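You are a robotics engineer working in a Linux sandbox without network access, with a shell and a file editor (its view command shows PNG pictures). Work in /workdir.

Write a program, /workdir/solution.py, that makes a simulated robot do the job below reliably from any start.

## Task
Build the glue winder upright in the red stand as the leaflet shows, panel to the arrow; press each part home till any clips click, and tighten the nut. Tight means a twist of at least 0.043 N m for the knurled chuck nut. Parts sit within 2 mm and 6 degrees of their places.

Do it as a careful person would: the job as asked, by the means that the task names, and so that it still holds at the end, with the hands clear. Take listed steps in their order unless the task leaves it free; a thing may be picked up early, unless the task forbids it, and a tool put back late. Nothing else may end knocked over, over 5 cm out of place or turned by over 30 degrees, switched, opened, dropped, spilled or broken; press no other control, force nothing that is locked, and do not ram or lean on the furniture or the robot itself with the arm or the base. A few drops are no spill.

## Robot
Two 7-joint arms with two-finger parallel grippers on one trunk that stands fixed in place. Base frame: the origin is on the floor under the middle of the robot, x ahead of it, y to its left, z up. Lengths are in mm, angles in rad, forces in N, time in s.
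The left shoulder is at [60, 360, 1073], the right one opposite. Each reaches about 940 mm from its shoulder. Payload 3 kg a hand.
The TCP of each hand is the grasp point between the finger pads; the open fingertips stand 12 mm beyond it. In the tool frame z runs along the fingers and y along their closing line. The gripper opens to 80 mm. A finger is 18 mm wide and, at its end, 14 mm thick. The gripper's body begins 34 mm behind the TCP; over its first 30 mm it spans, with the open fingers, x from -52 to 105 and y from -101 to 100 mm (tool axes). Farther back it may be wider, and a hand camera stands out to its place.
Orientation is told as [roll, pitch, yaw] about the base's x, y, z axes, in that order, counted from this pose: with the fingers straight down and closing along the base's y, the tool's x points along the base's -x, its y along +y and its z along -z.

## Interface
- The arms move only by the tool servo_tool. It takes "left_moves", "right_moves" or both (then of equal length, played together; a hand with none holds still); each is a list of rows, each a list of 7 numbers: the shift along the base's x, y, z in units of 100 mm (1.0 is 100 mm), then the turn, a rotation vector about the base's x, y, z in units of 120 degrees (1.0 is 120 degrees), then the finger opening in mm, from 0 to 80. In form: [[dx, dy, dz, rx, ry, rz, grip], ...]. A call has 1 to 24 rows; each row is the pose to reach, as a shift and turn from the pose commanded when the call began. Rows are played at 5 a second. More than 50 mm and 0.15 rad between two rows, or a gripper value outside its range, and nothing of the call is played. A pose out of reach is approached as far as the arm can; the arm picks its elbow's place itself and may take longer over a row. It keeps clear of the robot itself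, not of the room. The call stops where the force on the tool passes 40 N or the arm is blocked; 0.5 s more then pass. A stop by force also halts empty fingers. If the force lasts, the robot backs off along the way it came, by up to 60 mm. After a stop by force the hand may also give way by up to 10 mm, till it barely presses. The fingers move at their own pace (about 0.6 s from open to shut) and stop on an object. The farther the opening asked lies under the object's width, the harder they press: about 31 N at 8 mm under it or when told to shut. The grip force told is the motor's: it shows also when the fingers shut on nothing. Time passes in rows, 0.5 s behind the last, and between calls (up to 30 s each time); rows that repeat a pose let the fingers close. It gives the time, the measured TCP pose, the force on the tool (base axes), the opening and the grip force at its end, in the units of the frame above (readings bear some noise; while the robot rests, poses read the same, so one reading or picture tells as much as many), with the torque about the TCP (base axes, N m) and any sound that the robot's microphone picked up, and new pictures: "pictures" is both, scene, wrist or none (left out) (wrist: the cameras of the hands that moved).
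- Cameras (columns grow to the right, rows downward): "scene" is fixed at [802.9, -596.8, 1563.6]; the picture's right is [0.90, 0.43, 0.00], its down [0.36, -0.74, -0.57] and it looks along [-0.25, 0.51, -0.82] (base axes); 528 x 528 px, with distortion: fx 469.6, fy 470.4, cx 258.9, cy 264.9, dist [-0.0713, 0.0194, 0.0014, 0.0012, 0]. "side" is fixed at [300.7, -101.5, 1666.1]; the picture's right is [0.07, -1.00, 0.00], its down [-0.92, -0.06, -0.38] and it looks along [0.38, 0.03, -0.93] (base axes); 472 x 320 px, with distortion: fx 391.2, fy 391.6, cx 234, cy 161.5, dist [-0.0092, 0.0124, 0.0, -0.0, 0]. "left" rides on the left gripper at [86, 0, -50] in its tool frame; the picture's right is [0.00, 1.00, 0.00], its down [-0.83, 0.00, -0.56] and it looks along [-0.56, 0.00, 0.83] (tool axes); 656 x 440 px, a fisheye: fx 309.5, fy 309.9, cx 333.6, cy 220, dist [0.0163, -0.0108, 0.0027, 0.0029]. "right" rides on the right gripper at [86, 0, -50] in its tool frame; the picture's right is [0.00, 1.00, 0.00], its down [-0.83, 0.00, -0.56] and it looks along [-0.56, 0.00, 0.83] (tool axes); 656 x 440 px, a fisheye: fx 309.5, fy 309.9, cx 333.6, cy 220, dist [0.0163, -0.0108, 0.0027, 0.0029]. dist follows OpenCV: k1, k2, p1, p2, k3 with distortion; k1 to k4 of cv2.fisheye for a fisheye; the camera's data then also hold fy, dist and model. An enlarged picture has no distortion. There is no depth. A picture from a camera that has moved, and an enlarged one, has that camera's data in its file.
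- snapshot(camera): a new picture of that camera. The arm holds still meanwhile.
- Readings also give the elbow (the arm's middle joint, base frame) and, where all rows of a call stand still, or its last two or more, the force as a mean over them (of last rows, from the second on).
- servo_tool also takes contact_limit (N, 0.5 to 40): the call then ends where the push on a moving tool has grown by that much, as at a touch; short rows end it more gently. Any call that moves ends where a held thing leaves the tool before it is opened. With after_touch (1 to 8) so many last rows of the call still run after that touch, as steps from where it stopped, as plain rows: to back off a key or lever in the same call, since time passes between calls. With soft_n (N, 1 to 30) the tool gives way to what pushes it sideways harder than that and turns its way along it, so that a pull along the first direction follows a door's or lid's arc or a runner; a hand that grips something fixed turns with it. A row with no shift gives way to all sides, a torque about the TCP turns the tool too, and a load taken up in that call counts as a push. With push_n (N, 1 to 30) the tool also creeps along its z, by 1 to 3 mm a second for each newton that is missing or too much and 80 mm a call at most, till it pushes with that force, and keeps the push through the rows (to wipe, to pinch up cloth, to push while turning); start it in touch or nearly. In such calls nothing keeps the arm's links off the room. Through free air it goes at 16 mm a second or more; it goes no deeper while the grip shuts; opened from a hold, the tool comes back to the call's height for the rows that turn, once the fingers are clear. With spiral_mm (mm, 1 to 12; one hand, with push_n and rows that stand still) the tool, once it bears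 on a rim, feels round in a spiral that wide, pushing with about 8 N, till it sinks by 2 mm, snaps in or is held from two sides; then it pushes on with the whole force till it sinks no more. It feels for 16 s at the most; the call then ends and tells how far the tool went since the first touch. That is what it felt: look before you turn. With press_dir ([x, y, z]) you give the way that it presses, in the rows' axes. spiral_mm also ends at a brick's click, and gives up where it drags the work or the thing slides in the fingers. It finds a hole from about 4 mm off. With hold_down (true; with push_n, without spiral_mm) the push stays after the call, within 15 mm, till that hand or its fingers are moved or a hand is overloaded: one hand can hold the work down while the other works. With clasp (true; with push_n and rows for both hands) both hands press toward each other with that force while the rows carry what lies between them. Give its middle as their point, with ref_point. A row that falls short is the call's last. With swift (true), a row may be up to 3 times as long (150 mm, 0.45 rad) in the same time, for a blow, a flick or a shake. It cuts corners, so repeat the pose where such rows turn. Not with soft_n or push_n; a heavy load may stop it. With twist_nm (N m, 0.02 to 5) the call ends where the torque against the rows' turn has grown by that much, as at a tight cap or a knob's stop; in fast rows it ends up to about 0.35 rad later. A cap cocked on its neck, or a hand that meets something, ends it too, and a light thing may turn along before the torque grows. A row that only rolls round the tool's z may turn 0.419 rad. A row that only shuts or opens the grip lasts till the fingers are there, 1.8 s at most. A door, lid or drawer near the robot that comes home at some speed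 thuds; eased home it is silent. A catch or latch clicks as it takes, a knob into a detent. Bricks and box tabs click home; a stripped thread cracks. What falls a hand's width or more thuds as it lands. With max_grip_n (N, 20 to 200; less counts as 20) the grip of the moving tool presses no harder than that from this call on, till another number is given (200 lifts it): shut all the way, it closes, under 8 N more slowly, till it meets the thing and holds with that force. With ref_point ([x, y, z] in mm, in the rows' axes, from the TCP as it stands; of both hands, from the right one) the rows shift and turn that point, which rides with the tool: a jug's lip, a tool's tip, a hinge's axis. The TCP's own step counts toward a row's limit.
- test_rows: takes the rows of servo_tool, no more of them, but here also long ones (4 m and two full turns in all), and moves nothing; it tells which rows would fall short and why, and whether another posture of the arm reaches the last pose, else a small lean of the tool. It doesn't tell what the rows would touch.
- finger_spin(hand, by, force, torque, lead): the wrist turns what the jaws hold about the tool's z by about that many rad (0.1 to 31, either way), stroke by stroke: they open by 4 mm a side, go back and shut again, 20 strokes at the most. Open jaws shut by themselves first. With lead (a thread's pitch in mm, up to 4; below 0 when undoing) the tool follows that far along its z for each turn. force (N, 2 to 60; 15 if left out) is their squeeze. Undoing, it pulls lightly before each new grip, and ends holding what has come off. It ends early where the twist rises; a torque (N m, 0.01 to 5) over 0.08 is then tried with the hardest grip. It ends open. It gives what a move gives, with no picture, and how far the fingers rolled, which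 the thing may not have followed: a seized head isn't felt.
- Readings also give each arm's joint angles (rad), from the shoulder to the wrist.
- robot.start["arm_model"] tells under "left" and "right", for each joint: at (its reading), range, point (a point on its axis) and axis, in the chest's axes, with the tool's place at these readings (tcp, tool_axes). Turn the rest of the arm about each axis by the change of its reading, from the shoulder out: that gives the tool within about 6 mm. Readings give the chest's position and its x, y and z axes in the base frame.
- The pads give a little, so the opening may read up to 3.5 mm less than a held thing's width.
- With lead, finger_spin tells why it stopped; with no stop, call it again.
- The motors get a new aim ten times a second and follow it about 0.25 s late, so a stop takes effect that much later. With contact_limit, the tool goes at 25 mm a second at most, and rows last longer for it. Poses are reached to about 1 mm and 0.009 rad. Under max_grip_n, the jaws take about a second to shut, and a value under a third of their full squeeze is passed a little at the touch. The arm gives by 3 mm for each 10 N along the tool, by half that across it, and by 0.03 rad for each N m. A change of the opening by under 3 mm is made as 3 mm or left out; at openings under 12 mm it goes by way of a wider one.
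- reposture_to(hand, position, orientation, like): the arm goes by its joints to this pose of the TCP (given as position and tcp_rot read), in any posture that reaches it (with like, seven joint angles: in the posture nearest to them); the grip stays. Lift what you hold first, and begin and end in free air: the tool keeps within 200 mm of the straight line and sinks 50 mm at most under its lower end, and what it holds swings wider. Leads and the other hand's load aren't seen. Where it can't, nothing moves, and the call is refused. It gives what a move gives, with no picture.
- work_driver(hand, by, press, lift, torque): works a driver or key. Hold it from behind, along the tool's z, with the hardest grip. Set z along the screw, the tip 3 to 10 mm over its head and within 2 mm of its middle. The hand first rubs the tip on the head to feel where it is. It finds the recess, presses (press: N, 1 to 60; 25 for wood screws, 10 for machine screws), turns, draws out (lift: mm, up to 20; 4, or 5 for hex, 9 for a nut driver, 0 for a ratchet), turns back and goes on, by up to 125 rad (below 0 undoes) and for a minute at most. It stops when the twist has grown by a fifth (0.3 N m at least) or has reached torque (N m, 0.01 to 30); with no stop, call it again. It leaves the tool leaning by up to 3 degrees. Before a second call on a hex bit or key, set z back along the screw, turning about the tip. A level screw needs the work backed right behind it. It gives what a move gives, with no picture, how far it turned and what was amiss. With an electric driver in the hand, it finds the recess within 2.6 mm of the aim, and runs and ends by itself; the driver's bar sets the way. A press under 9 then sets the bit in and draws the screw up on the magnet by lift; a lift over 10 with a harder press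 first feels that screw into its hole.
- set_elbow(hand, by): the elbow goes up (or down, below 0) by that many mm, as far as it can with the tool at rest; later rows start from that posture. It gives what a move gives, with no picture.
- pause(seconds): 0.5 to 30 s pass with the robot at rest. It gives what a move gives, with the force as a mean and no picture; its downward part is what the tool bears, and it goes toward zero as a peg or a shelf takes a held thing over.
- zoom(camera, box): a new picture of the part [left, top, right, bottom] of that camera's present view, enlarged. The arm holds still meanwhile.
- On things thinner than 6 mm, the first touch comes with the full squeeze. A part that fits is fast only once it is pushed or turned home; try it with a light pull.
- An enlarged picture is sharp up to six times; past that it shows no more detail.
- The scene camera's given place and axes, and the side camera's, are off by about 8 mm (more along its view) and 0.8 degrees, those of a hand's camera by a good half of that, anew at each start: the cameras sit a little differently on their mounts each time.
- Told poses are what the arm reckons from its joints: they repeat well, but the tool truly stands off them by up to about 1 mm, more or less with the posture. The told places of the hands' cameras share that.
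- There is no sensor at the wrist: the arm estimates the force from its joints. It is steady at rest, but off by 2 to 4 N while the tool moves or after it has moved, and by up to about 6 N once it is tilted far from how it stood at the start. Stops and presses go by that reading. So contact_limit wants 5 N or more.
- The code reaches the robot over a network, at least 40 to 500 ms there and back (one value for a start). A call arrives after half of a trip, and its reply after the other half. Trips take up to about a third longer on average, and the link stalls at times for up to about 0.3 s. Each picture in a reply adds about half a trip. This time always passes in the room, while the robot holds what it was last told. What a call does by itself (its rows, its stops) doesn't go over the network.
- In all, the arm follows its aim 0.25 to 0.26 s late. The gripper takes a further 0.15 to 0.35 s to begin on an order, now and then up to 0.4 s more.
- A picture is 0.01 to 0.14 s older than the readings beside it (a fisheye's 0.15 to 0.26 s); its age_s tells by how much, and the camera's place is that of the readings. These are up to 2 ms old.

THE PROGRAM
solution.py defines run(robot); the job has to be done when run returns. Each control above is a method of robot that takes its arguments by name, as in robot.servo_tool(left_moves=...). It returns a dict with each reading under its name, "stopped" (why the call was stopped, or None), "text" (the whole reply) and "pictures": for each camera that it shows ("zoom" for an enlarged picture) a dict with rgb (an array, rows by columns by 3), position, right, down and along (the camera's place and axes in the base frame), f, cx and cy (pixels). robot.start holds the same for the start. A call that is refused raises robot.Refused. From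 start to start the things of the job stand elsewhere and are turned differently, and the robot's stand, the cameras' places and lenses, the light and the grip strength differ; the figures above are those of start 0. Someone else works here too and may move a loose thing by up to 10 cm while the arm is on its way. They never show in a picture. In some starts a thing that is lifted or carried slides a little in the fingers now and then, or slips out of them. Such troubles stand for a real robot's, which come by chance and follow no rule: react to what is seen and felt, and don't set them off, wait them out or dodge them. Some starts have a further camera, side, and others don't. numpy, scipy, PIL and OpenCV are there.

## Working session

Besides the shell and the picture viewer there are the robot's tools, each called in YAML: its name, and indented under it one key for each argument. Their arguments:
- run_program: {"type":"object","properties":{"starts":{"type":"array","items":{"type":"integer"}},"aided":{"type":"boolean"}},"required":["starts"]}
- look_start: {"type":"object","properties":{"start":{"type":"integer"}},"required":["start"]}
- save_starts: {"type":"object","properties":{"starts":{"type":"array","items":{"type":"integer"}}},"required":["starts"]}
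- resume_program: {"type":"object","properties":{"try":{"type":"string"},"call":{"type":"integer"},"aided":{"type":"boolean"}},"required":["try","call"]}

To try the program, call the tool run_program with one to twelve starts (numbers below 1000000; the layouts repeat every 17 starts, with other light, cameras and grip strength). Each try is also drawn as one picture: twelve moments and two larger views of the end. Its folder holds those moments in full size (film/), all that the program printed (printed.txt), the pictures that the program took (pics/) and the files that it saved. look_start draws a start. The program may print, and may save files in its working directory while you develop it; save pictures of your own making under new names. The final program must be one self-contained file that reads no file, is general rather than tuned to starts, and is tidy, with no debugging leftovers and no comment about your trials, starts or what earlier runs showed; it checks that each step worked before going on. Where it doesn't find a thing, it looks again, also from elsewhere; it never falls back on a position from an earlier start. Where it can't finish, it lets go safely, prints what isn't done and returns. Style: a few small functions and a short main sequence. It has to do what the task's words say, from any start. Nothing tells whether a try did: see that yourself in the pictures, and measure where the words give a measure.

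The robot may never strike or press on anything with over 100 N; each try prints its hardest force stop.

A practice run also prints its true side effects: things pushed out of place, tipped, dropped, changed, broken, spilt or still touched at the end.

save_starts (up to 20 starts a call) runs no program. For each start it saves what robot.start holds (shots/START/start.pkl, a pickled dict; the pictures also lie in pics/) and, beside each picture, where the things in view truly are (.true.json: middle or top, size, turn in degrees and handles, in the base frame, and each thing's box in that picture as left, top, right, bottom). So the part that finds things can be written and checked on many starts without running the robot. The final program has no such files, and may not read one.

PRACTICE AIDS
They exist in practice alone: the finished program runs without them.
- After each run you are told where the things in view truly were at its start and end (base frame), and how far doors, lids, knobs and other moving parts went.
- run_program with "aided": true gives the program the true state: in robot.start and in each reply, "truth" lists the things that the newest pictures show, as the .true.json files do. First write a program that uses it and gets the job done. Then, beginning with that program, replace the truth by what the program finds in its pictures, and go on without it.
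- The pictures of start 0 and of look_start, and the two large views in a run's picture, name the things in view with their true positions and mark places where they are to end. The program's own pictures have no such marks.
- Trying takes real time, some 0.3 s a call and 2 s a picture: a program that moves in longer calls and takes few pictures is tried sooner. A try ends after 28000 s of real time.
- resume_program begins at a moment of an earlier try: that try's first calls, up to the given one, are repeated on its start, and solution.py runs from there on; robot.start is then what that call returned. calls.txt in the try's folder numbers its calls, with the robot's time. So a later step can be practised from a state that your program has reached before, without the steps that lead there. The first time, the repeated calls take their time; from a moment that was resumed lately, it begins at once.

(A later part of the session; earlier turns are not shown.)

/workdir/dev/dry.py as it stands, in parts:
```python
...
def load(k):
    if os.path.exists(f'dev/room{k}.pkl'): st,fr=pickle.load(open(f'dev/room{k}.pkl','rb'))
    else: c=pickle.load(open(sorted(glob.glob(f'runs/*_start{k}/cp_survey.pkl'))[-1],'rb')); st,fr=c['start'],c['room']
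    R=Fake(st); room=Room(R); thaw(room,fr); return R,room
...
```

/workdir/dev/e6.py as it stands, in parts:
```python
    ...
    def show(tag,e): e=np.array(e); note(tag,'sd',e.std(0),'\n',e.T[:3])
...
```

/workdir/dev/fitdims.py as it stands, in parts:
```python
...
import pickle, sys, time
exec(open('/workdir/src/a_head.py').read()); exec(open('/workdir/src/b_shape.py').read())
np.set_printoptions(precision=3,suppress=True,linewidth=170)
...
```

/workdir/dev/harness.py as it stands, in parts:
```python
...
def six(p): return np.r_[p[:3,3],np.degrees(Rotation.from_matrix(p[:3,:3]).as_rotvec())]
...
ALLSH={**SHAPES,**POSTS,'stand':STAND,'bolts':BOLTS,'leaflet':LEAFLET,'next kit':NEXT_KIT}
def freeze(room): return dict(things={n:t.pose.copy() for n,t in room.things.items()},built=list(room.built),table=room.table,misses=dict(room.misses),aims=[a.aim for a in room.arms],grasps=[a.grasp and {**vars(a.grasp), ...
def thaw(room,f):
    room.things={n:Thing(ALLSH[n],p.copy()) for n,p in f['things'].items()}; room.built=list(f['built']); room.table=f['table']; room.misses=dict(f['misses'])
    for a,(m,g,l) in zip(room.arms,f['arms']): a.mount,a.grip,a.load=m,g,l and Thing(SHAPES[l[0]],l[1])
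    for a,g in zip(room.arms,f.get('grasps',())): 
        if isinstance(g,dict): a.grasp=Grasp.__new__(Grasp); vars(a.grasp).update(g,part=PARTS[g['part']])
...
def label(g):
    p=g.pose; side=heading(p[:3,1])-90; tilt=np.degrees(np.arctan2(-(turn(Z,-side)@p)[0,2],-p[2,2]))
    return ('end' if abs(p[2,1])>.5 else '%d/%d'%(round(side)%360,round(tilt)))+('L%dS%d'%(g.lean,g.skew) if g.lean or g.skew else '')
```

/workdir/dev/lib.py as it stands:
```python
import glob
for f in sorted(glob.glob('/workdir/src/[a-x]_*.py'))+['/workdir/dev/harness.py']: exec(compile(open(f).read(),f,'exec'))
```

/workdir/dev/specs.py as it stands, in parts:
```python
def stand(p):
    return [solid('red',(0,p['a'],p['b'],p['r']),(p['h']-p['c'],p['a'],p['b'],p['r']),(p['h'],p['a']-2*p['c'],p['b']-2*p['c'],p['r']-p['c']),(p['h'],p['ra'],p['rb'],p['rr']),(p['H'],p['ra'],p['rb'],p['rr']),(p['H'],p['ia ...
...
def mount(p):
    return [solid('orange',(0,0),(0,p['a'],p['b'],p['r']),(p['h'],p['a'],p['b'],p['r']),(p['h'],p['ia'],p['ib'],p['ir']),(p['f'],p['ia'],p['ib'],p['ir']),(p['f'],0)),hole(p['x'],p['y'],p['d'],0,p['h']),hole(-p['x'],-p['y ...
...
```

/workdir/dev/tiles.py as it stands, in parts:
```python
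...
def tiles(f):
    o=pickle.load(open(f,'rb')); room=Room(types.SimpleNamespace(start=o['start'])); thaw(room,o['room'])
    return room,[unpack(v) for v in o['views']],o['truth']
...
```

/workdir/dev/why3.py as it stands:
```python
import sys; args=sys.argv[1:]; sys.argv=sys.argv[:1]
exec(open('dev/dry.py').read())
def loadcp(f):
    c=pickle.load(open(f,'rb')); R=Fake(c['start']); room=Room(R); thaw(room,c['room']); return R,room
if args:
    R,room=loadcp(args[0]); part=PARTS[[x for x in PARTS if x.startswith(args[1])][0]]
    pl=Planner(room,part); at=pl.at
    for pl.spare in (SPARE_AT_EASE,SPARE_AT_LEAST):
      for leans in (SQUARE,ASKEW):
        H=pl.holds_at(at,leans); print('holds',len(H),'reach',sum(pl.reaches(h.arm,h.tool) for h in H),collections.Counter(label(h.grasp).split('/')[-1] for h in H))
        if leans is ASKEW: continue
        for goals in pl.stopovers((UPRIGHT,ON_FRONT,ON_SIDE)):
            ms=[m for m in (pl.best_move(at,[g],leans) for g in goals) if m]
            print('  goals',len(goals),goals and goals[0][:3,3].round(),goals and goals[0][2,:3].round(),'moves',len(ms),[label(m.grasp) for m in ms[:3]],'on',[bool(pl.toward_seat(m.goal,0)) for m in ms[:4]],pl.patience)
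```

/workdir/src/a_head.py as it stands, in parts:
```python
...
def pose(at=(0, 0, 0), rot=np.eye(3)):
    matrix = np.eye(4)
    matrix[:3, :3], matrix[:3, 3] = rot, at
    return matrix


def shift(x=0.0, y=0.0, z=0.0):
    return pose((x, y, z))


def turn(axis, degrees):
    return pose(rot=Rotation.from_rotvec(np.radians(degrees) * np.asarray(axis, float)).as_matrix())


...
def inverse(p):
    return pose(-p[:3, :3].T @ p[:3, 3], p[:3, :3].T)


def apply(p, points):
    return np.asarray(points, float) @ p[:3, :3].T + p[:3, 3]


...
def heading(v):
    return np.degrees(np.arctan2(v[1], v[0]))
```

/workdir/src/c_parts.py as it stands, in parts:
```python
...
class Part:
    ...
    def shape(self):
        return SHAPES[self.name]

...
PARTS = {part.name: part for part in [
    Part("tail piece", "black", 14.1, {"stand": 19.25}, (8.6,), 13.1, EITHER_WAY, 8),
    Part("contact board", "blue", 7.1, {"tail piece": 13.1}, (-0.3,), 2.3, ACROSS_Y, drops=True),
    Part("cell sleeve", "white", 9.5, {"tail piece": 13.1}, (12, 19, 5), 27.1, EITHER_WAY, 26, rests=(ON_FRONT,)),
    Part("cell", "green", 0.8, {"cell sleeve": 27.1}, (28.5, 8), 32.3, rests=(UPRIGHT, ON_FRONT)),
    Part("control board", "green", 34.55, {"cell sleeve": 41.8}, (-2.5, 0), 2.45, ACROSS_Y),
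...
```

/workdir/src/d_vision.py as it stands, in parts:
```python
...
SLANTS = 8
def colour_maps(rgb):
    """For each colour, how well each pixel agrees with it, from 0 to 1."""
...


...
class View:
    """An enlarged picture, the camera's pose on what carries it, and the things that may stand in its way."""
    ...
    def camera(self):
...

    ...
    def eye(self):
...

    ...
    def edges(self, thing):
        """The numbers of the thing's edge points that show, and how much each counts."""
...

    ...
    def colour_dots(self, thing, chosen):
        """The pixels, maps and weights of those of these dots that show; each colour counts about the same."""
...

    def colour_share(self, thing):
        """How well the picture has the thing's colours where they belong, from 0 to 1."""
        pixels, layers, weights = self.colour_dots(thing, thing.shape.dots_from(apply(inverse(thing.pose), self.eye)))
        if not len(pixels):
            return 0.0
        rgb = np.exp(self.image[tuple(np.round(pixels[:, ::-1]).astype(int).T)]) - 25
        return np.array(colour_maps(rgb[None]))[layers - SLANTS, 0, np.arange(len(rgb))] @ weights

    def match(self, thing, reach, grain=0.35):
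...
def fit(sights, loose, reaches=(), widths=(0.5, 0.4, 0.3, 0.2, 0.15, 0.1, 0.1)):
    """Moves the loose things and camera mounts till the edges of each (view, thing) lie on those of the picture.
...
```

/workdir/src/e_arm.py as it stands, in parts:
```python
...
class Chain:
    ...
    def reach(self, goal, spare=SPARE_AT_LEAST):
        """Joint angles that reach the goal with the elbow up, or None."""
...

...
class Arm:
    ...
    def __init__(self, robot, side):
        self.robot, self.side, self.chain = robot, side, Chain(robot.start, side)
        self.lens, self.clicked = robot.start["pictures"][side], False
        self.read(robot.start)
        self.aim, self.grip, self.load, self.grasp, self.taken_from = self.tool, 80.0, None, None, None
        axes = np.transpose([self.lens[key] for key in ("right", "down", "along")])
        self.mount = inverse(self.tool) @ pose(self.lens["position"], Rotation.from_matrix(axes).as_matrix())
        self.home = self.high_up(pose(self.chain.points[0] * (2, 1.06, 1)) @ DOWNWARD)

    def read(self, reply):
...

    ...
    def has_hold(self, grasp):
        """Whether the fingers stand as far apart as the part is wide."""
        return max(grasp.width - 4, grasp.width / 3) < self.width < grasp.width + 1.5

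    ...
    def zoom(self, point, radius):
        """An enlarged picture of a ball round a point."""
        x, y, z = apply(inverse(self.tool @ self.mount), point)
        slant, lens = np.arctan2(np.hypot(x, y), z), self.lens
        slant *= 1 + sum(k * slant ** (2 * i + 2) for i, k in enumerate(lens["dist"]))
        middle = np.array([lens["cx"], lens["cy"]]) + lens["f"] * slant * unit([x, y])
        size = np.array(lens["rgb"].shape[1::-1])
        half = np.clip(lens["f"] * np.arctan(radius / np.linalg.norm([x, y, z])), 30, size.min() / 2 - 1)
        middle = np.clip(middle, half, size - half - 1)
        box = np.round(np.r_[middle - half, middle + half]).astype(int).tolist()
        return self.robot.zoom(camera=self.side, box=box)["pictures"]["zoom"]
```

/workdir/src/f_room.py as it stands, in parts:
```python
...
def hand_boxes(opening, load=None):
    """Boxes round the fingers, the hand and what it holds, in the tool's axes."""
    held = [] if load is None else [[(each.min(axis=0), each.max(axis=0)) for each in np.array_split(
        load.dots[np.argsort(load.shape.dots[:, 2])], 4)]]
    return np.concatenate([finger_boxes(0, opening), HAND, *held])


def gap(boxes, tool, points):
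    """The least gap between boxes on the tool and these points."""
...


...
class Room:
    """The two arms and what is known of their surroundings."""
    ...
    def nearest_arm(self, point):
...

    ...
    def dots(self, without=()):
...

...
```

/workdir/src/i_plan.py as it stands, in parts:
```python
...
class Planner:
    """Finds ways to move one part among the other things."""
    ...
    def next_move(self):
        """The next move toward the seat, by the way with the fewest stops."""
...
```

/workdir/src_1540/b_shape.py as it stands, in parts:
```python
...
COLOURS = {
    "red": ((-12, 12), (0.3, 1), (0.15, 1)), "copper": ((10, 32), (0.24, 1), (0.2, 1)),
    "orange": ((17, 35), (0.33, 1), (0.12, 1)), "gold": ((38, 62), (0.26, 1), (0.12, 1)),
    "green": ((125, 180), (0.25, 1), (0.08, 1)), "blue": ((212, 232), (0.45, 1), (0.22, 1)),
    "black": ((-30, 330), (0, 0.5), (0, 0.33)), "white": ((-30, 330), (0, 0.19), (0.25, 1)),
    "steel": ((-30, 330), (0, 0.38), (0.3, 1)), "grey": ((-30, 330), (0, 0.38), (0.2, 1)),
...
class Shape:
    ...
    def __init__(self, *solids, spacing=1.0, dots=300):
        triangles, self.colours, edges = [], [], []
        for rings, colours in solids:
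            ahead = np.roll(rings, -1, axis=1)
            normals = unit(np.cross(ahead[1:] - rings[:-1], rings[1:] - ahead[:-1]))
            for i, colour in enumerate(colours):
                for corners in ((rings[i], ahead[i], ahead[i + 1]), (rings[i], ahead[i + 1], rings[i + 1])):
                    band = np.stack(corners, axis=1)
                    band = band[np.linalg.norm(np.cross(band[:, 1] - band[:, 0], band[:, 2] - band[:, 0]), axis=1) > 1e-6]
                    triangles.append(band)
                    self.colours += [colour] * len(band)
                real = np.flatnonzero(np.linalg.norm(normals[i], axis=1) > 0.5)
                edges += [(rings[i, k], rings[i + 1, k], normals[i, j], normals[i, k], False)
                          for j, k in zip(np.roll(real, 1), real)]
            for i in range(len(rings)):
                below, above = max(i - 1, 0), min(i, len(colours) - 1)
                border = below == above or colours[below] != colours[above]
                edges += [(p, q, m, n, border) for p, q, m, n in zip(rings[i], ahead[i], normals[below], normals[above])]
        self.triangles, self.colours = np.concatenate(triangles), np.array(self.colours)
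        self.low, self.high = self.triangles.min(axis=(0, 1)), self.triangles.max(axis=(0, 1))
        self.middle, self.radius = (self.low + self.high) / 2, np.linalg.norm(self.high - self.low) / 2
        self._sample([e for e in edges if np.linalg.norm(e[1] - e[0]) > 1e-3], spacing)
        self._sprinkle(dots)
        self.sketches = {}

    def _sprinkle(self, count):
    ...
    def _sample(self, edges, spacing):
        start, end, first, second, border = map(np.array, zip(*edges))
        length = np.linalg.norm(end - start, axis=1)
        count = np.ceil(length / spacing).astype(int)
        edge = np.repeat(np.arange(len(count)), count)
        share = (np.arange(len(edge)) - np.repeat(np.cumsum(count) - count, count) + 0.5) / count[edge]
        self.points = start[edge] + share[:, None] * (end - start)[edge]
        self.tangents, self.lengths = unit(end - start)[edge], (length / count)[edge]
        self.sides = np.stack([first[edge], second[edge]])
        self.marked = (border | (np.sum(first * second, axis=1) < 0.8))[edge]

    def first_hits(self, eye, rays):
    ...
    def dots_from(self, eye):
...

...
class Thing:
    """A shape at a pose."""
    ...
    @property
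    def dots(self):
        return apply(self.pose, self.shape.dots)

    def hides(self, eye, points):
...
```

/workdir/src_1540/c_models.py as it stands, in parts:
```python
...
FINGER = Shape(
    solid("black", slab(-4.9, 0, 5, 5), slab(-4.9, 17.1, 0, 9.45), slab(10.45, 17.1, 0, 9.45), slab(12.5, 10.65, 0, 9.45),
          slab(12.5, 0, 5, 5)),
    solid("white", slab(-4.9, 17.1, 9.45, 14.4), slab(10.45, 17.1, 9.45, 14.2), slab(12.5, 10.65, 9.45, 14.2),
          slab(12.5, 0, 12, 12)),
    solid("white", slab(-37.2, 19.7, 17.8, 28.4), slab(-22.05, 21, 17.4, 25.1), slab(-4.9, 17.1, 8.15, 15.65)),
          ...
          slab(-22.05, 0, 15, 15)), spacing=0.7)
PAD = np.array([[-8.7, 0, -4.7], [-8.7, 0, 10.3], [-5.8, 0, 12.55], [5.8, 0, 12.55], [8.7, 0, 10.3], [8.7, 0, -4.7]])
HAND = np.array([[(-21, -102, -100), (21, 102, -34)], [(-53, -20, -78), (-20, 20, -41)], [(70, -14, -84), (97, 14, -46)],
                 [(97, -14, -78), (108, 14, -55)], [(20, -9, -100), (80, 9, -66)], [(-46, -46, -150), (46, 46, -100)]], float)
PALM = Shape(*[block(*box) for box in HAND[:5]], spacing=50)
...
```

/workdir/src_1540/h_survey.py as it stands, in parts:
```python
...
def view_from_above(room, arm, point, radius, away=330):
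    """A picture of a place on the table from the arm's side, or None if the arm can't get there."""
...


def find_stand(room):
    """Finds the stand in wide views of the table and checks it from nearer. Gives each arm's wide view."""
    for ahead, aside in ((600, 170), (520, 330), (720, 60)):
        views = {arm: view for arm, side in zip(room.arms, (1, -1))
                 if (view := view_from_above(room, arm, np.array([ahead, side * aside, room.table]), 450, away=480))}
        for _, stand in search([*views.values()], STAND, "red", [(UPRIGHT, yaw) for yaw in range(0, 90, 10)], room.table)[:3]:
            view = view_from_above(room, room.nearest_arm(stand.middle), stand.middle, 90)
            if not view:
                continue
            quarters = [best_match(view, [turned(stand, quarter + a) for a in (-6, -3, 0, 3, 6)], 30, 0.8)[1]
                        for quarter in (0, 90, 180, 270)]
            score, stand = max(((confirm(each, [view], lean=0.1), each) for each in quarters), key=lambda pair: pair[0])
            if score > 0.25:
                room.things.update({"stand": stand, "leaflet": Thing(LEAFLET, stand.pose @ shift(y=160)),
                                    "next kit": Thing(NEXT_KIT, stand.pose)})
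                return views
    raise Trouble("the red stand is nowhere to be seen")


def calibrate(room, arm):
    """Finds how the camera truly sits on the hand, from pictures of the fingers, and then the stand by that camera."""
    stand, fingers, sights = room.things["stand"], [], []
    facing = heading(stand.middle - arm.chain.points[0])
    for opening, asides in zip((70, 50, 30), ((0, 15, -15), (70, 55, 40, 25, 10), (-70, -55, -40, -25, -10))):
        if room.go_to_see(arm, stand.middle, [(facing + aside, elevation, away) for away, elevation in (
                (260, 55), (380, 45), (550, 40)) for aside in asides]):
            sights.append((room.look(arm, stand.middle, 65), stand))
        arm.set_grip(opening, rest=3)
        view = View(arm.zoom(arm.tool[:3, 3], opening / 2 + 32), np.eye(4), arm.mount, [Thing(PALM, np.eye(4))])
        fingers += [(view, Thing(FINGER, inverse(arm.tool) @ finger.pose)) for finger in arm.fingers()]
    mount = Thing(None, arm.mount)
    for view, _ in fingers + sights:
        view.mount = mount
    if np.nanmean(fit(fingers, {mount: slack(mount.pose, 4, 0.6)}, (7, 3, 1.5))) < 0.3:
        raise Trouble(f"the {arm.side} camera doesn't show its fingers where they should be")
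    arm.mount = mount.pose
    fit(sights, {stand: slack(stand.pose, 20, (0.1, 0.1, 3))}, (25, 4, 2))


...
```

```bash
cd /workdir; awk '/checkpoint bearing/,/checkpoint chuck/' runs/038_start46/log.txt | grep -vE '^\s+(return|raise|\^|~|move =|step)|press gone| sight|peck' | cut -c1-210; for s in 39 40 41 42 46 48; do echo "== $s"; grep -E "^   #" runs/038_start$s/log.txt | cut -c1-150 | grep -v "heard: snap$" | head -12; done
```

```text
checkpoint bearing call 350 t None cpu 87 MB 479
housing right 270/-60L-16S0 stopover [504.46 -54.61 740.63   0.     0.    60.  ] []
 measure housing True moved [-0.68 -0.15  0.52] 0.2 [ 639.92 -249.35  757.11   33.6   107.46  107.45] low -1.87 vs truth [ 0.56 -0.36 -1.06] yaw 145.0 tilt 90.0
housing right 270/-60L-16S0 stopover [504.46 -54.61 740.63   0.     0.    60.  ] []
    home_in [0.17 0.   2.  ] [ 0.4 -2.2  1.9] None
    home_in [ 0.37 -0.2   0.3 ] [ 1.1 -1.3  4. ] None
  width 33.8 of 32.0 34.3
TROUBLE Traceback (most recent call last):
  File "solution.py", line 1863, in persist
  File "solution.py", line 1889, in build_in
  File "solution.py", line 1491, in fetch
  File "solution.py", line 1457, in take
    grip(room, move)
  File "solution.py", line 1422, in grip
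<run_path>.Trouble: the fingers didn't get the housing

housing right 270/-60L-16S0 stopover [504.46 -54.61 740.63   0.     0.    60.  ] []
 measure housing True moved [ 2.97 -1.6  -0.2 ] 0.1 [ 642.95 -251.    756.91   33.52  107.52  107.51] low -2.07 vs truth [ 0.52  0.03 -1.26] yaw 145.0 tilt 90.0
housing right 270/-60L-16S0 stopover [504.46 -54.61 740.63   0.     0.    60.  ] []
    home_in [-0.06  0.08  1.4 ] [ 0.2 -1.3  3.5] None
    home_in [-0.26  0.08  0.6 ] [ 0.5 -0.1  4.2] None
    home_in [-0.06 -0.02  0.2 ] [-0.5 -1.1  4.5] None
  width 33.8 of 32.0 34.1
TROUBLE Traceback (most recent call last):
  File "solution.py", line 1863, in persist
  File "solution.py", line 1889, in build_in
  File "solution.py", line 1491, in fetch
  File "solution.py", line 1457, in take
    grip(room, move)
  File "solution.py", line 1422, in grip
<run_path>.Trouble: the fingers didn't get the housing

housing right 270/-60L-16S0 stopover [504.46 -54.61 740.63   0.     0.    60.  ] []
 measure housing True moved [ 2.95 -0.46  1.33] 0.2 [ 646.04 -251.55  758.25   33.34  107.65  107.65] low -0.74 vs truth [0.48 0.57 0.07] yaw 146.0 tilt 90.0
housing right 270/-60L-16S0 stopover [504.46 -54.61 740.63   0.     0.    60.  ] []
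    home_in [0.19 0.08 2.26] [-1.8 -2.1  2.9] None
    home_in [ 0.19 -0.12 -0.14] [-2.2 -2.2  2.8] None
  width 32.0 of 32.0 34.2
    home_in [-0.   -0.95  1.76] [-1.7 -1.7  1.8] None
    home_in [-0.2   0.75 -0.04] [-0.4 -1.8  1. ] None
    home_in [-0.2   0.35  0.06] [-1.1 -2.7  1.5] None
housing right 180/0 last []
 measure housing True moved [-4.31  0.53 -0.23] 1.2 [500.02 -53.61 740.46  -0.     0.    61.16] low -0.17 vs truth [-0.82  1.31  0.46] yaw 70.0 tilt 0.0
housing right 180/0 last []
    home_in [ 0.18 -0.39  1.69] [ 0.  -0.6  1.4] None
    home_in [-0.22  0.01  0.59] [0.3 0.5 1.1] None
    home_in [-0.12 -0.29 -0.51] [-0.5  0.5  1.6] None
    home_in [ 0.38  0.81 -0.11] [-1.  -0.6  0.8] None
    home_in [-0.22 -0.09 -0.01] [-0.5  0.   0.6] None
  width 25.5 of 26.7 34.4
   press from 2.80
   # 423 servo_tool heard: snap
SEATED housing [ 0.01 -0.    0.24  0.04  0.    0.13] 0.56 CLICKED
TRUTH gear [  1.4  -0.2 105.1]/0 bear [  1.4  -0.2 104.1]/0 hous [ 0.3 -0.  67.1]/0
checkpoint housing call 431 t None cpu 171 MB 479
nose piece right 0/0 last []
 measure nose piece True moved [-0.02 -0.79  1.01] 0.3 [ 554.97 -197.18  749.56   -0.      0.     85.63] low 3.93 vs truth [-0.03 -0.18 -0.99] yaw -94.0 tilt 0.0
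nose piece right 0/0 last []
    home_in [ 0.13 -0.42  1.99] [-2.  -1.2  2.5] None
    home_in [-0.07 -0.32 -0.11] [-1.9 -1.5  2.3] None
  width 25.2 of 26.0 33.9
   press from 2.69
   # 456 servo_tool heard: snap
SEATED nose piece [   0.06   -0.      0.84   -0.1    -0.07 -179.64] 0.54 CLICKED
TRUTH bear [  1.4   0.4 103.6]/0 hous [ 0.4 -0.5 66.6]/0 nose [  0.4  -0.7 112.6]/0
checkpoint nose piece call 466 t None cpu 176 MB 479
chuck body right end stopover [562.49 199.51 751.94  80.93 -46.72 -46.72] []
 measure chuck body True moved [-0.14 -0.76  0.7 ] 179.6 [ 714.33 -148.42  750.52  -54.38   88.59  -88.59] low -1.41 vs truth [ 0.67  0.35 -0.48] yaw 47.0 tilt 94.0
chuck body right 270/105 stopover [563.66 195.17 751.93 -69.28 -69.28  69.28] []
 measure chuck body True moved [-0.23 -0.09  0.36] 0.6 [ 714.14 -148.42  750.88  -54.     89.01  -89.01] low -1.05 vs truth [ 0.44  0.26 -0.12] yaw 47.0 tilt 94.0
chuck body right 270/105 stopover [563.66 195.17 751.93 -69.28 -69.28  69.28] []
    home_in [ 0.01 -0.36  1.76] [-2.4 -1.5  1.2] None
    home_in [-0.09  0.04  0.56] [-1.1 -2.  -0.7] None
    home_in [ 0.01 -0.26 -0.34] [-0.4 -2.3  0. ] None
  width 11.7 of 12.7 34.5
    home_in [ 0.   -0.57  2.06] [ 2.  -2.5  2.4] None
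    home_in [ 0.   -0.07 -0.44] [ 0.7 -1.7  1.1] None
    home_in [-0.2   0.03 -0.14] [ 0.8 -2.5  0.4] None
chuck body right 270/60 last []
 measure chuck body True moved [ 0.28 -0.19 -1.47] 0.2 [563.73 194.96 750.31 -69.36 -69.17  69.17] low -1.62 vs truth [ 0.38 -0.02 -0.69] yaw -105.0 tilt 94.0
chuck body right 270/60 last []
    home_in [-0.15 -0.29  1.85] [ 0.5 -3.2 -0.2] None
    home_in [-0.45  0.01  0.05] [ 0.1 -3.4  0.5] None
  width 11.4 of 12.7 33.9
   press from 5.04
   # 544 servo_tool heard: snap
SEATED chuck body [  0.24   0.24  -0.16   0.11  -0.21 118.11] 0.57 CLICKED
TRUTH hous [ 0.6 -0.  66.5]/0 nose [  0.7  -0.2 112.5]/0 chuc [  0.7  -0.3 127.5]/0
checkpoint chuck body call 552 t None cpu 188 MB 479
== 39
   # 373 servo_tool stopped in row 6 (left hand): the force on the tool changed by as much as was asked; the commanded pose now lies on the row's line
   # 388 servo_tool stopped in row 5 (left hand): the force on the tool changed by as much as was asked; the commanded pose now lies on the row's line
   # 463 servo_tool stopped in row 3 (left hand): the force on the tool changed by as much as was asked; the commanded pose now lies on the row's line
   # 496 servo_tool stopped in row 2 (left hand): the force on the tool passed its limit at 40 N (the readings are from after the stop); the commanded
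== 40
   # 674 servo_tool right hand out of reach, approached as far as the arm can: row 11 (row 11: the arm would meet the other arm; short by 15.0 mm and 
   # 675 servo_tool right hand out of reach, approached as far as the arm can: row 1 (row 1: the arm would meet the other arm; short by 14.0 mm and 0.
   # 676 servo_tool right hand out of reach, approached as far as the arm can: row 1 (row 1: the arm would meet the other arm; short by 14.0 mm and 0.
== 41
== 42
   # 163 servo_tool stopped in row 5 (right hand): the held thing left the tool; the commanded pose is now the measured one
== 46
== 48
   # 368 servo_tool stopped in row 15 (right hand): the force on the tool changed by as much as was asked; the commanded pose now lies on the row's li
   # 377 servo_tool stopped in row 15 (right hand): the force on the tool changed by as much as was asked; the commanded pose now lies on the row's li
   # 386 servo_tool stopped in row 15 (right hand): the force on the tool changed by as much as was asked; the commanded pose now lies on the row's li
   # 395 servo_tool stopped in row 15 (right hand): the force on the tool changed by as much as was asked; the commanded pose now lies on the row's li
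   # 404 servo_tool stopped in row 16 (right hand): the force on the tool changed by as much as was asked; the commanded pose now lies on the row's li
```

```bash
cd /workdir; for f in runs/038_*/log.txt runs/029_*/log.txt; do awk -v F=$f '/last \[\]|last \[\x27/{if($0!~/sight/)part=$1" "$2} /press gone/{n=split($0,a,"]"); s=a[3]; gsub(/\[/,"",s); split(s,b," "); if(fl){printf "%s: %s-%s | ",part,prev,b[3]; fl=0}; prev=b[3]} /heard: snap/{fl=1} END{print ""}' $f; done; cat > /tmp/s.py <<'E'
import sys; sys.argv=sys.argv[:1]
exec(open('dev/why3.py').read())
R,room=loadcp('runs/038_start48/cp_withdraw.pkl'); part=PARTS['gearbox']
m=Planner(room,part).next_move(); print(label(m.grasp),m.grasp.opening)
for n,t in room.things.items():
    pts=apply(t.pose,t.shape.points)
    g=[min(gap(b,shift(z=z)@m.tool,p) for z in (0,2,4,6)) for b in (m.grasp.boxes,HAND) for p in (t.dots,pts)]
    if min(g)<12: print(n,np.round(g,1))
E
timeout 100 python3 /tmp/s.py
```

```text
cell sleeve: 15.5-22.2 | motor mount: 11.5-15.9 | housing left: 11.3-13.6 | nose piece: 13.8-11.7 | chuck body: 18.6-22.6 | 
cell sleeve: 15.8-17.3 | motor mount: 11.3-13.8 | housing left: 16.6-20.4 | nose piece: 6.9-11.1 | chuck body: 10.9-12.3 | 

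cell sleeve: 17.-19.9 | motor mount: 11.-13.1 | housing left: 14.1-18. | nose piece: 6.-10.2 | 
cell sleeve: 18.3-22.1 | motor mount: 9.6-13.1 | housing right: 11.9-14.2 | nose piece: 6.5-13. | chuck body: 9.9-12.2 | 
cell sleeve: 17.7-21.2 | motor mount: 11.3-13.9 | 






0/30 21.9
stand [ 1.6  1.1 43.5 43.4]
bolts [12.  11.4 57.9 56.7]
gearbox [-0.  -0.  12.8 11.6]
motor [56.2 55.8  9.3  9.2]
```

```bash
cd /workdir; cat >> /tmp/s.py <<'E'
t=room.things['stand']; pts=apply(t.pose,t.shape.points)
for z in (0,5.4):
    loc=apply(inverse(shift(z=z)@m.tool),pts); b=m.grasp.boxes
    g=np.maximum(b[:,:1]-loc,loc-b[:,1:]).max(axis=2); i,j=np.unravel_index(g.argmin(),g.shape); print(z,g.min(),i,loc[j],apply(inverse(t.pose),pts[j]))
for n in room.built:
    t=room.things[n]; loc=apply(inverse(shift(z=5.4)@m.tool),apply(t.pose,t.shape.points)); print(n,loc.min(0),loc.max(0))
print(six(m.tool),m.arm.side,m.arm.chain.reach(m.tool))
E
timeout 100 python3 /tmp/s.py; grep -A3 "# 368\|# 377\|# 386\|# 395\|# 404" runs/038_start48/log.txt | grep home_in;  sed -n 366,370p runs/038_start48/calls.txt
```

```text
0/30 21.9
stand [ 1.6  1.1 43.5 43.4]
bolts [12.  11.4 57.9 56.7]
gearbox [-0.  -0.  12.8 11.6]
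motor [56.2 55.8  9.3  9.2]
0 1.203601745906429 3 [  9.9  -11.46  10.89] [-34.18  31.95  11.01]
5.4 1.956574684786517 4 [  7.96 -11.07  14.34] [-34.34  31.58  12.45]
stand [  1.72 -44.49  14.04] [86.12 45.89 70.31]
tail piece [ 31.67 -16.89  15.57] [69.07 18.3  44.66]
contact board [ 38.14 -13.03  19.52] [65.69 15.09 36.89]
cell sleeve [ 39.32 -13.24 -13.92] [81.84 15.43 34.83]
cell [46.3  -7.38 -5.35] [76.36  9.23 30.84]
control board [ 55.49 -14.06 -13.06] [84.48 15.17  5.19]
motor mount [ 57.7  -13.49 -25.65] [91.95 15.3   2.19]
motor [ 66.58  -6.51 -32.11] [91.25  9.02 -5.93]
[ 603.4  -263.6   755.76   78.8  -131.05   21.11] right [ 0.06  0.74  0.23  1.84 -0.62  1.05 -0.38]
    home_in [ 0.28 -0.07  5.4 ] [-1.5  1.2  0.4] TOUCH
    home_in [0.15 0.14 5.99] [-0.6  1.5  0. ] TOUCH
    home_in [0.25 0.37 5.8 ] [-0.2  0.9 -0.4] TOUCH
    home_in [0.74 0.5  5.32] [-0.5  0.5  1.9] TOUCH
    home_in [0.8  0.8  5.54] [-0.6  0.9  0.1] TOUCH
366 689.6 s servo_tool
367 689.8 s zoom
368 694.3 s servo_tool
369 695.3 s servo_tool
370 696.2 s servo_tool
```

View /workdir/runs/038_start48/film/10_632s.png

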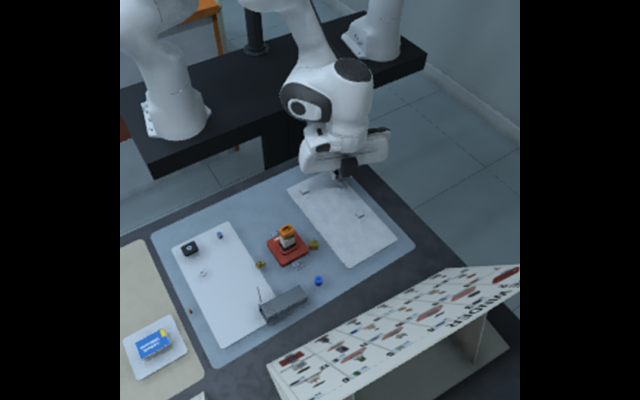

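```bash
cd /workdir; cp -r src src_1730; cat > /tmp/e.py <<'E'
import re
def sub(f,a,b,n=1):
    s=open('src/'+f).read(); assert s.count(a)>=1,(f,a); assert n!=1 or s.count(a)==1,(f,a,s.count(a)); open('src/'+f,'w').write(s.replace(a,b))
E
cat > /tmp/e1.py <<'E'
exec(open('/tmp/e.py').read())
# skin
sub('b_shape.py','''        self._sample([e for e in edges if np.linalg.norm(e[1] - e[0]) > 1e-3], spacing)
        self._sprinkle(dots)
''','''        self._sprinkle(dots)
        self._sample([e for e in edges if np.linalg.norm(e[1] - e[0]) > 1e-3], spacing)
''')
sub('b_shape.py','''        self.marked = (border | (np.sum(first * second, axis=1) < 0.8))[edge]
''','''        sharp = (np.sum(first * second, axis=1) < 0.8)[edge]
        self.marked = border[edge] | sharp
        self.skin = np.r_[self.dots, self.points[np.diff(np.cumsum(self.lengths * sharp) // 3, prepend=0) > 0]]
''')
sub('b_shape.py','''    def dots(self):
        return apply(self.pose, self.shape.dots)''','''    def dots(self):
        """Points on its faces and its sharp edges."""
        return apply(self.pose, self.shape.skin)''')
sub('f_room.py','np.argsort(load.shape.dots[:, 2])','np.argsort(load.shape.skin[:, 2])')
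# white balance
sub('d_vision.py','''    def colour_share(self, thing):''','''    def rgb_at(self, pixels):
        return np.exp(self.image[tuple(np.round(pixels[:, ::-1]).astype(int).T)]) - 25

    def colour_share(self, thing):''')
sub('d_vision.py','''        rgb = np.exp(self.image[tuple(np.round(pixels[:, ::-1]).astype(int).T)]) - 25
        return np.array(colour_maps(rgb[None]))[layers - SLANTS, 0, np.arange(len(rgb))] @ weights
''','''        return np.array(colour_maps(self.rgb_at(pixels)[None]))[layers - SLANTS, 0, np.arange(len(pixels))] @ weights

    def whites(self, thing):
        """The colours in which the thing's white dots show."""
        pixels, layers, _ = self.colour_dots(thing, thing.shape.dots_from(apply(inverse(thing.pose), self.eye)))
        return self.rgb_at(pixels[layers == SLANTS + list(COLOURS).index("white")])
''')
sub('e_arm.py','''self.lens, self.clicked = robot.start["pictures"][side], False''','''self.lens, self.tint, self.clicked = robot.start["pictures"][side], np.ones(3), False''')
sub('e_arm.py','''        """An enlarged picture of a ball round a point."""''','''        """An enlarged picture of a ball round a point, with the camera's colour cast taken out."""''')
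sub('e_arm.py','''        return self.robot.zoom(camera=self.side, box=box)["pictures"]["zoom"]''','''        picture = self.robot.zoom(camera=self.side, box=box)["pictures"]["zoom"]
        return {**picture, "rgb": np.clip(picture["rgb"] / self.tint + 0.5, 0, 255).astype(np.uint8)}''')
sub('e_arm.py','''< self.width < grasp.width + 1.5''','''< self.width < grasp.width + 1.5 + abs(grasp.lean) / 16''')
sub('h_survey.py','''Finds how the camera truly sits on the hand, from pictures of the fingers, and then the stand by that camera.''','''Finds how the camera truly sits on the hand and its colour cast, from pictures of the fingers; then the stand by it.''')
sub('h_survey.py','''    arm.mount = mount.pose
    fit(''','''    white = np.median(np.concatenate([view.whites(finger) for view, finger in fingers]), axis=0)
    arm.mount, arm.tint = mount.pose, np.clip(arm.tint * white / white[1] / FINGERS_WHITE, 0.8, 1.2)
    fit(''')
sub('c_models.py','''PAD = np.array(''','''FINGERS_WHITE = np.array([0.88, 1, 1.09])  # as a camera without a colour cast shows it
PAD = np.array(''')
# level stand
sub('h_survey.py','''            view = view_from_above(room, room.nearest_arm(stand.middle), stand.middle, 90)
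''','''            stand.pose = pose(stand.pose[:3, 3]) @ turn(Z, heading(stand.pose[:3, 0]))
            view = view_from_above(room, room.nearest_arm(stand.middle), stand.middle, 90)
''')
E
python3 /tmp/e1.py; cat > /tmp/s.py <<'E'
exec(open('/workdir/dev/lib.py').read())
print({n:(len(s.dots),len(s.skin)) for n,s in ALLSH.items()})
E
python3 /tmp/s.py; ls dev; cat dev/tiles.py; ls runs/038_start46/pics | head -40 | tr '\n' ' '
```

```text
{'tail piece': (300, 530), 'contact board': (300, 358), 'cell sleeve': (300, 414), 'cell': (300, 346), 'control board': (300, 382), 'motor mount': (300, 396), 'motor': (300, 356), 'gearbox': (300, 346), 'bearing': (300, 331), 'housing': (900, 1005), 'nose piece': (300, 475), 'chuck body': (300, 351), 'collet': (300, 329), 'rod': (300, 303), 'nut': (300, 342), 'left board': (150, 175), 'right board': (300, 358), 'stand': (900, 1251), 'bolts': (500, 693), 'leaflet': (2500, 2878), 'next kit': (4000, 4058)}
F.pkl
P0.pkl
base0.py
bench.py
bench2.py
board.py
cal1.pkl
cal1.py
cal2.pkl
cal2.py
cal3.py
col1.pkl
col1.py
crop1.py
det1.py
det2.py
det3.py
det4.py
dims.py
dry.py
dryall.sh
e1.py
e10.py
e11.py
e2.py
e3.py
e4.py
e5.py
e6.py
e7.py
e8.py
e9.py
fit3.pkl
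fitdims.py
harness.py
harness2.py
heldshare.py
kit.py
lay.py
layouts.pkl
leaf.py
lib.py
m1.py
m2.py
m3.py
mk.sh
mont.py
n.py
plan1.py
plan2.py
plan3.py
rect.py
res.sh
resume0.pkl
resume35.pkl
resurvey.py
rib.py
room18.pkl
room19.pkl
room20.pkl
room21.pkl
room22.pkl
room23.pkl
room24.pkl
room25.pkl
room26.pkl
room29.pkl
room31.pkl
room33.pkl
seatshare.py
specs.py
stands.py
tiles.py
tri.py
tri2.py
tri3.py
tri4.py
tri5.py
tri6.py
tri7.py
v.py
w.py
why.py
why2.py
why3.py
import os; os.environ['OPENBLAS_NUM_THREADS']='1'
exec(open('/workdir/dev/lib.py').read()); cv2.setNumThreads(1)
import types
def tiles(f):
    o=pickle.load(open(f,'rb')); room=Room(types.SimpleNamespace(start=o['start'])); thaw(room,o['room'])
    return room,[unpack(v) for v in o['views']],o['truth']
CAL=pickle.load(open('/workdir/dev/cal1.pkl','rb'))
def old(k):
    f=f'runs/010_start{k}/survey.pkl'; o=pickle.load(open(f,'rb')); S=CAL[f,'right'][1]
    def mk(s,d):
        v=unpack(d); v.mount.pose=CAL[f,s][0]; v.screens=hand(v); return v
    room=Room(types.SimpleNamespace(start=o['start'])); room.things['stand']=Thing(STAND,S)
    return room,[mk(s,d) for s,d in o['wide'][1::2]],[mk(s,d) for s,c,d in o['tiles']],{LONG.get(n,n):t for n,t in o['truth'].items()}
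def hand(v): return [Thing(FINGER,v.carrier@turn(Z,a)@shift(y=40)) for a in(0,180)]+[Thing(PALM,v.carrier)]
OLD=(18,19,20,21,22,23,24,25,26,29,31,33)
import json
def shot(run,n,side):
    o=pickle.load(open(f'runs/{run}/cp_survey.pkl','rb')); room=Room(types.SimpleNamespace(start=o['start'])); arm=room.arms[side=='right']; nom=arm.mount; thaw(room,o['room'])
    j=json.load(open(f'runs/{run}/pics/{n:03d}_zoom.json')); j['rgb']=cv2.imread(f'runs/{run}/pics/{n:03d}_zoom.png')[...,::-1].copy()
    cam=pose(j['position'],Rotation.from_matrix(np.transpose([j[k] for k in('right','down','along')])).as_matrix())
    return View(j,cam@inverse(nom),arm.mount)
000_left.json 000_left.png 000_right.json 000_right.png 000_scene.json 000_scene.png 000_side.json 000_side.png 002_zoom.json 002_zoom.png 005_zoom.json 005_zoom.png 007_zoom.json 007_zoom.png 011_zoom.json 011_zoom.png 014_zoom.json 014_zoom.png 016_zoom.json 016_zoom.png 019_zoom.json 019_zoom.png 023_zoom.json 023_zoom.png 025_zoom.json 025_zoom.png 029_zoom.json 029_zoom.png 032_zoom.json 032_zoom.png 034_zoom.json 034_zoom.png 037_zoom.json 037_zoom.png 041_zoom.json 041_zoom.png 043_zoom.json 043_zoom.png 047_zoom.json 047_zoom.png 
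```

```bash
cd /workdir; python3 - <<'E'
s=open('dev/harness.py').read()
s=s.replace("def freeze(room): return dict(","def freeze(room): return dict(tints=[a.tint for a in room.arms],")
s=s.replace("    for a,(m,g,l) in zip(room.arms,f['arms'])","    for a,t in zip(room.arms,f.get('tints',())): a.tint=t\n    for a,(m,g,l) in zip(room.arms,f['arms'])")
open('dev/harness.py','w').write(s)
E
cat > /tmp/s.py <<'E'
exec(open('/workdir/dev/tiles.py').read())
import glob
for r in sorted(glob.glob('runs/038_*')):
    c=pickle.load(open(r+'/cp_survey.pkl','rb')); room=Room(types.SimpleNamespace(start=c['start'],Refused=Trouble)); thaw(room,c['room'])
    fs=sorted(glob.glob(r+'/pics/0[0-6]*_zoom.json')); got={0:[],1:[]}
    for f in fs:
        j=json.load(open(f)); j['rgb']=cv2.imread(f[:-4]+'png')[...,::-1].copy()
        if abs(j['cx']-328)<0: continue
        got.setdefault('all',[]).append((f[-13:-10],round(j['f']),round(j['cx']),round(j['cy'])))
    print(r,got['all'][:18]); break
E
timeout 100 python3 /tmp/s.py; cat runs/038_start46/pics/019_zoom.json
```

```text
runs/038_start39 [('002', 304, 327, 330), ('005', 304, 329, 330), ('007', 1147, 332, 465), ('009', 1147, 337, 467), ('013', 1281, 326, 308), ('015', 393, 335, 249), ('018', 1282, 335, 308), ('020', 465, 336, 194), ('024', 1280, 335, 305), ('027', 570, 337, 119), ('031', 1291, 328, 312), ('034', 396, 326, 246), ('037', 1281, 331, 310), ('039', 470, 327, 191), ('043', 1285, 333, 314), ('046', 573, 327, 117), ('049', 672, 328, 577), ('051', 732, 328, 426)]
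{"position": [554.8, -109.9, 964.8], "right": [-0.621, 0.7838, 0.0037], "down": [0.6494, 0.5119, 0.5623], "along": [0.4389, 0.3516, -0.827], "f": 472.1, "cx": 328.0, "cy": 189.6, "age_s": 0.194}
```

```bash
cd /workdir; cat > /tmp/s.py <<'E'
exec(open('/workdir/dev/tiles.py').read())
import glob
for r in sorted(glob.glob('runs/038_*')+glob.glob('runs/029_*')):
    c=pickle.load(open(r+'/cp_survey.pkl','rb')); room=Room(types.SimpleNamespace(start=c['start'],Refused=Trouble)); thaw(room,c['room'])
    order=sorted(room.arms,key=lambda arm: arm is room.nearest_arm(room.things['stand'].middle)); P=[]
    for f in sorted(glob.glob(r+'/pics/0[0-6]*_zoom.json')):
        j=json.load(open(f)); j['rgb']=cv2.imread(f[:-4]+'png')[...,::-1].copy()
        if len(P)<6 and abs(j['f']-(395,468,572)[len(P)%3])<14 and abs(j['cy']-(247,192,118)[len(P)%3])<25: P.append(j)
    for a,ps in zip(order,(P[:3],P[3:])):
        W=[]
        for j,o in zip(ps,(70,50,30)):
            v=View(j,np.eye(4),a.mount,[Thing(PALM,np.eye(4))]); W+=[v.whites(Thing(FINGER,turn(Z,s)@shift(y=o/2))) for s in (0,180)]
        if W: w=np.median(np.concatenate(W),axis=0); print(r,a.side,len(np.concatenate(W)),w/w[1],w[1])
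E
timeout 100 python3 /tmp/s.py
```

```text
runs/029_start0 left 262 [0.88 1.   1.07] 123.685265
runs/029_start0 right 254 [0.91 1.   1.04] 123.017136
runs/029_start19 left 242 [0.86 1.   1.07] 108.35178
runs/029_start19 right 253 [0.84 1.   1.1 ] 110.49072
runs/029_start21 right 230 [0.88 1.   1.08] 144.97832
runs/029_start21 left 231 [0.89 1.   1.08] 142.80757
runs/029_start26 right 263 [0.89 1.   1.13] 114.88167
runs/029_start26 left 255 [0.88 1.   1.16] 91.20688
runs/029_start35 left 240 [0.85 1.   1.14] 122.67853
runs/029_start35 right 259 [0.88 1.   1.12] 141.1132
runs/029_start37 right 249 [0.9  1.   1.07] 130.24098
runs/029_start37 left 205 [0.87 1.   1.09] 134.03961
runs/038_start39 right 259 [0.9  1.   1.03] 118.39313
runs/038_start39 left 250 [0.9  1.   1.01] 104.76602
runs/038_start40 right 278 [0.8  1.   1.16] 132.16315
runs/038_start40 left 263 [0.9  1.   1.06] 127.14627
runs/038_start41 left 207 [0.88 1.   1.02] 133.11241
runs/038_start41 right 248 [0.87 1.   1.06] 130.42535
runs/038_start42 left 235 [0.9  1.   1.01] 104.61627
runs/038_start42 right 241 [0.89 1.   1.04] 111.39758
runs/038_start46 left 235 [0.9 1.  1.1] 139.95558
runs/038_start46 right 257 [0.78 1.   1.2 ] 130.59396
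runs/038_start48 left 81 [0.86 1.   1.1 ] 91.66866
```

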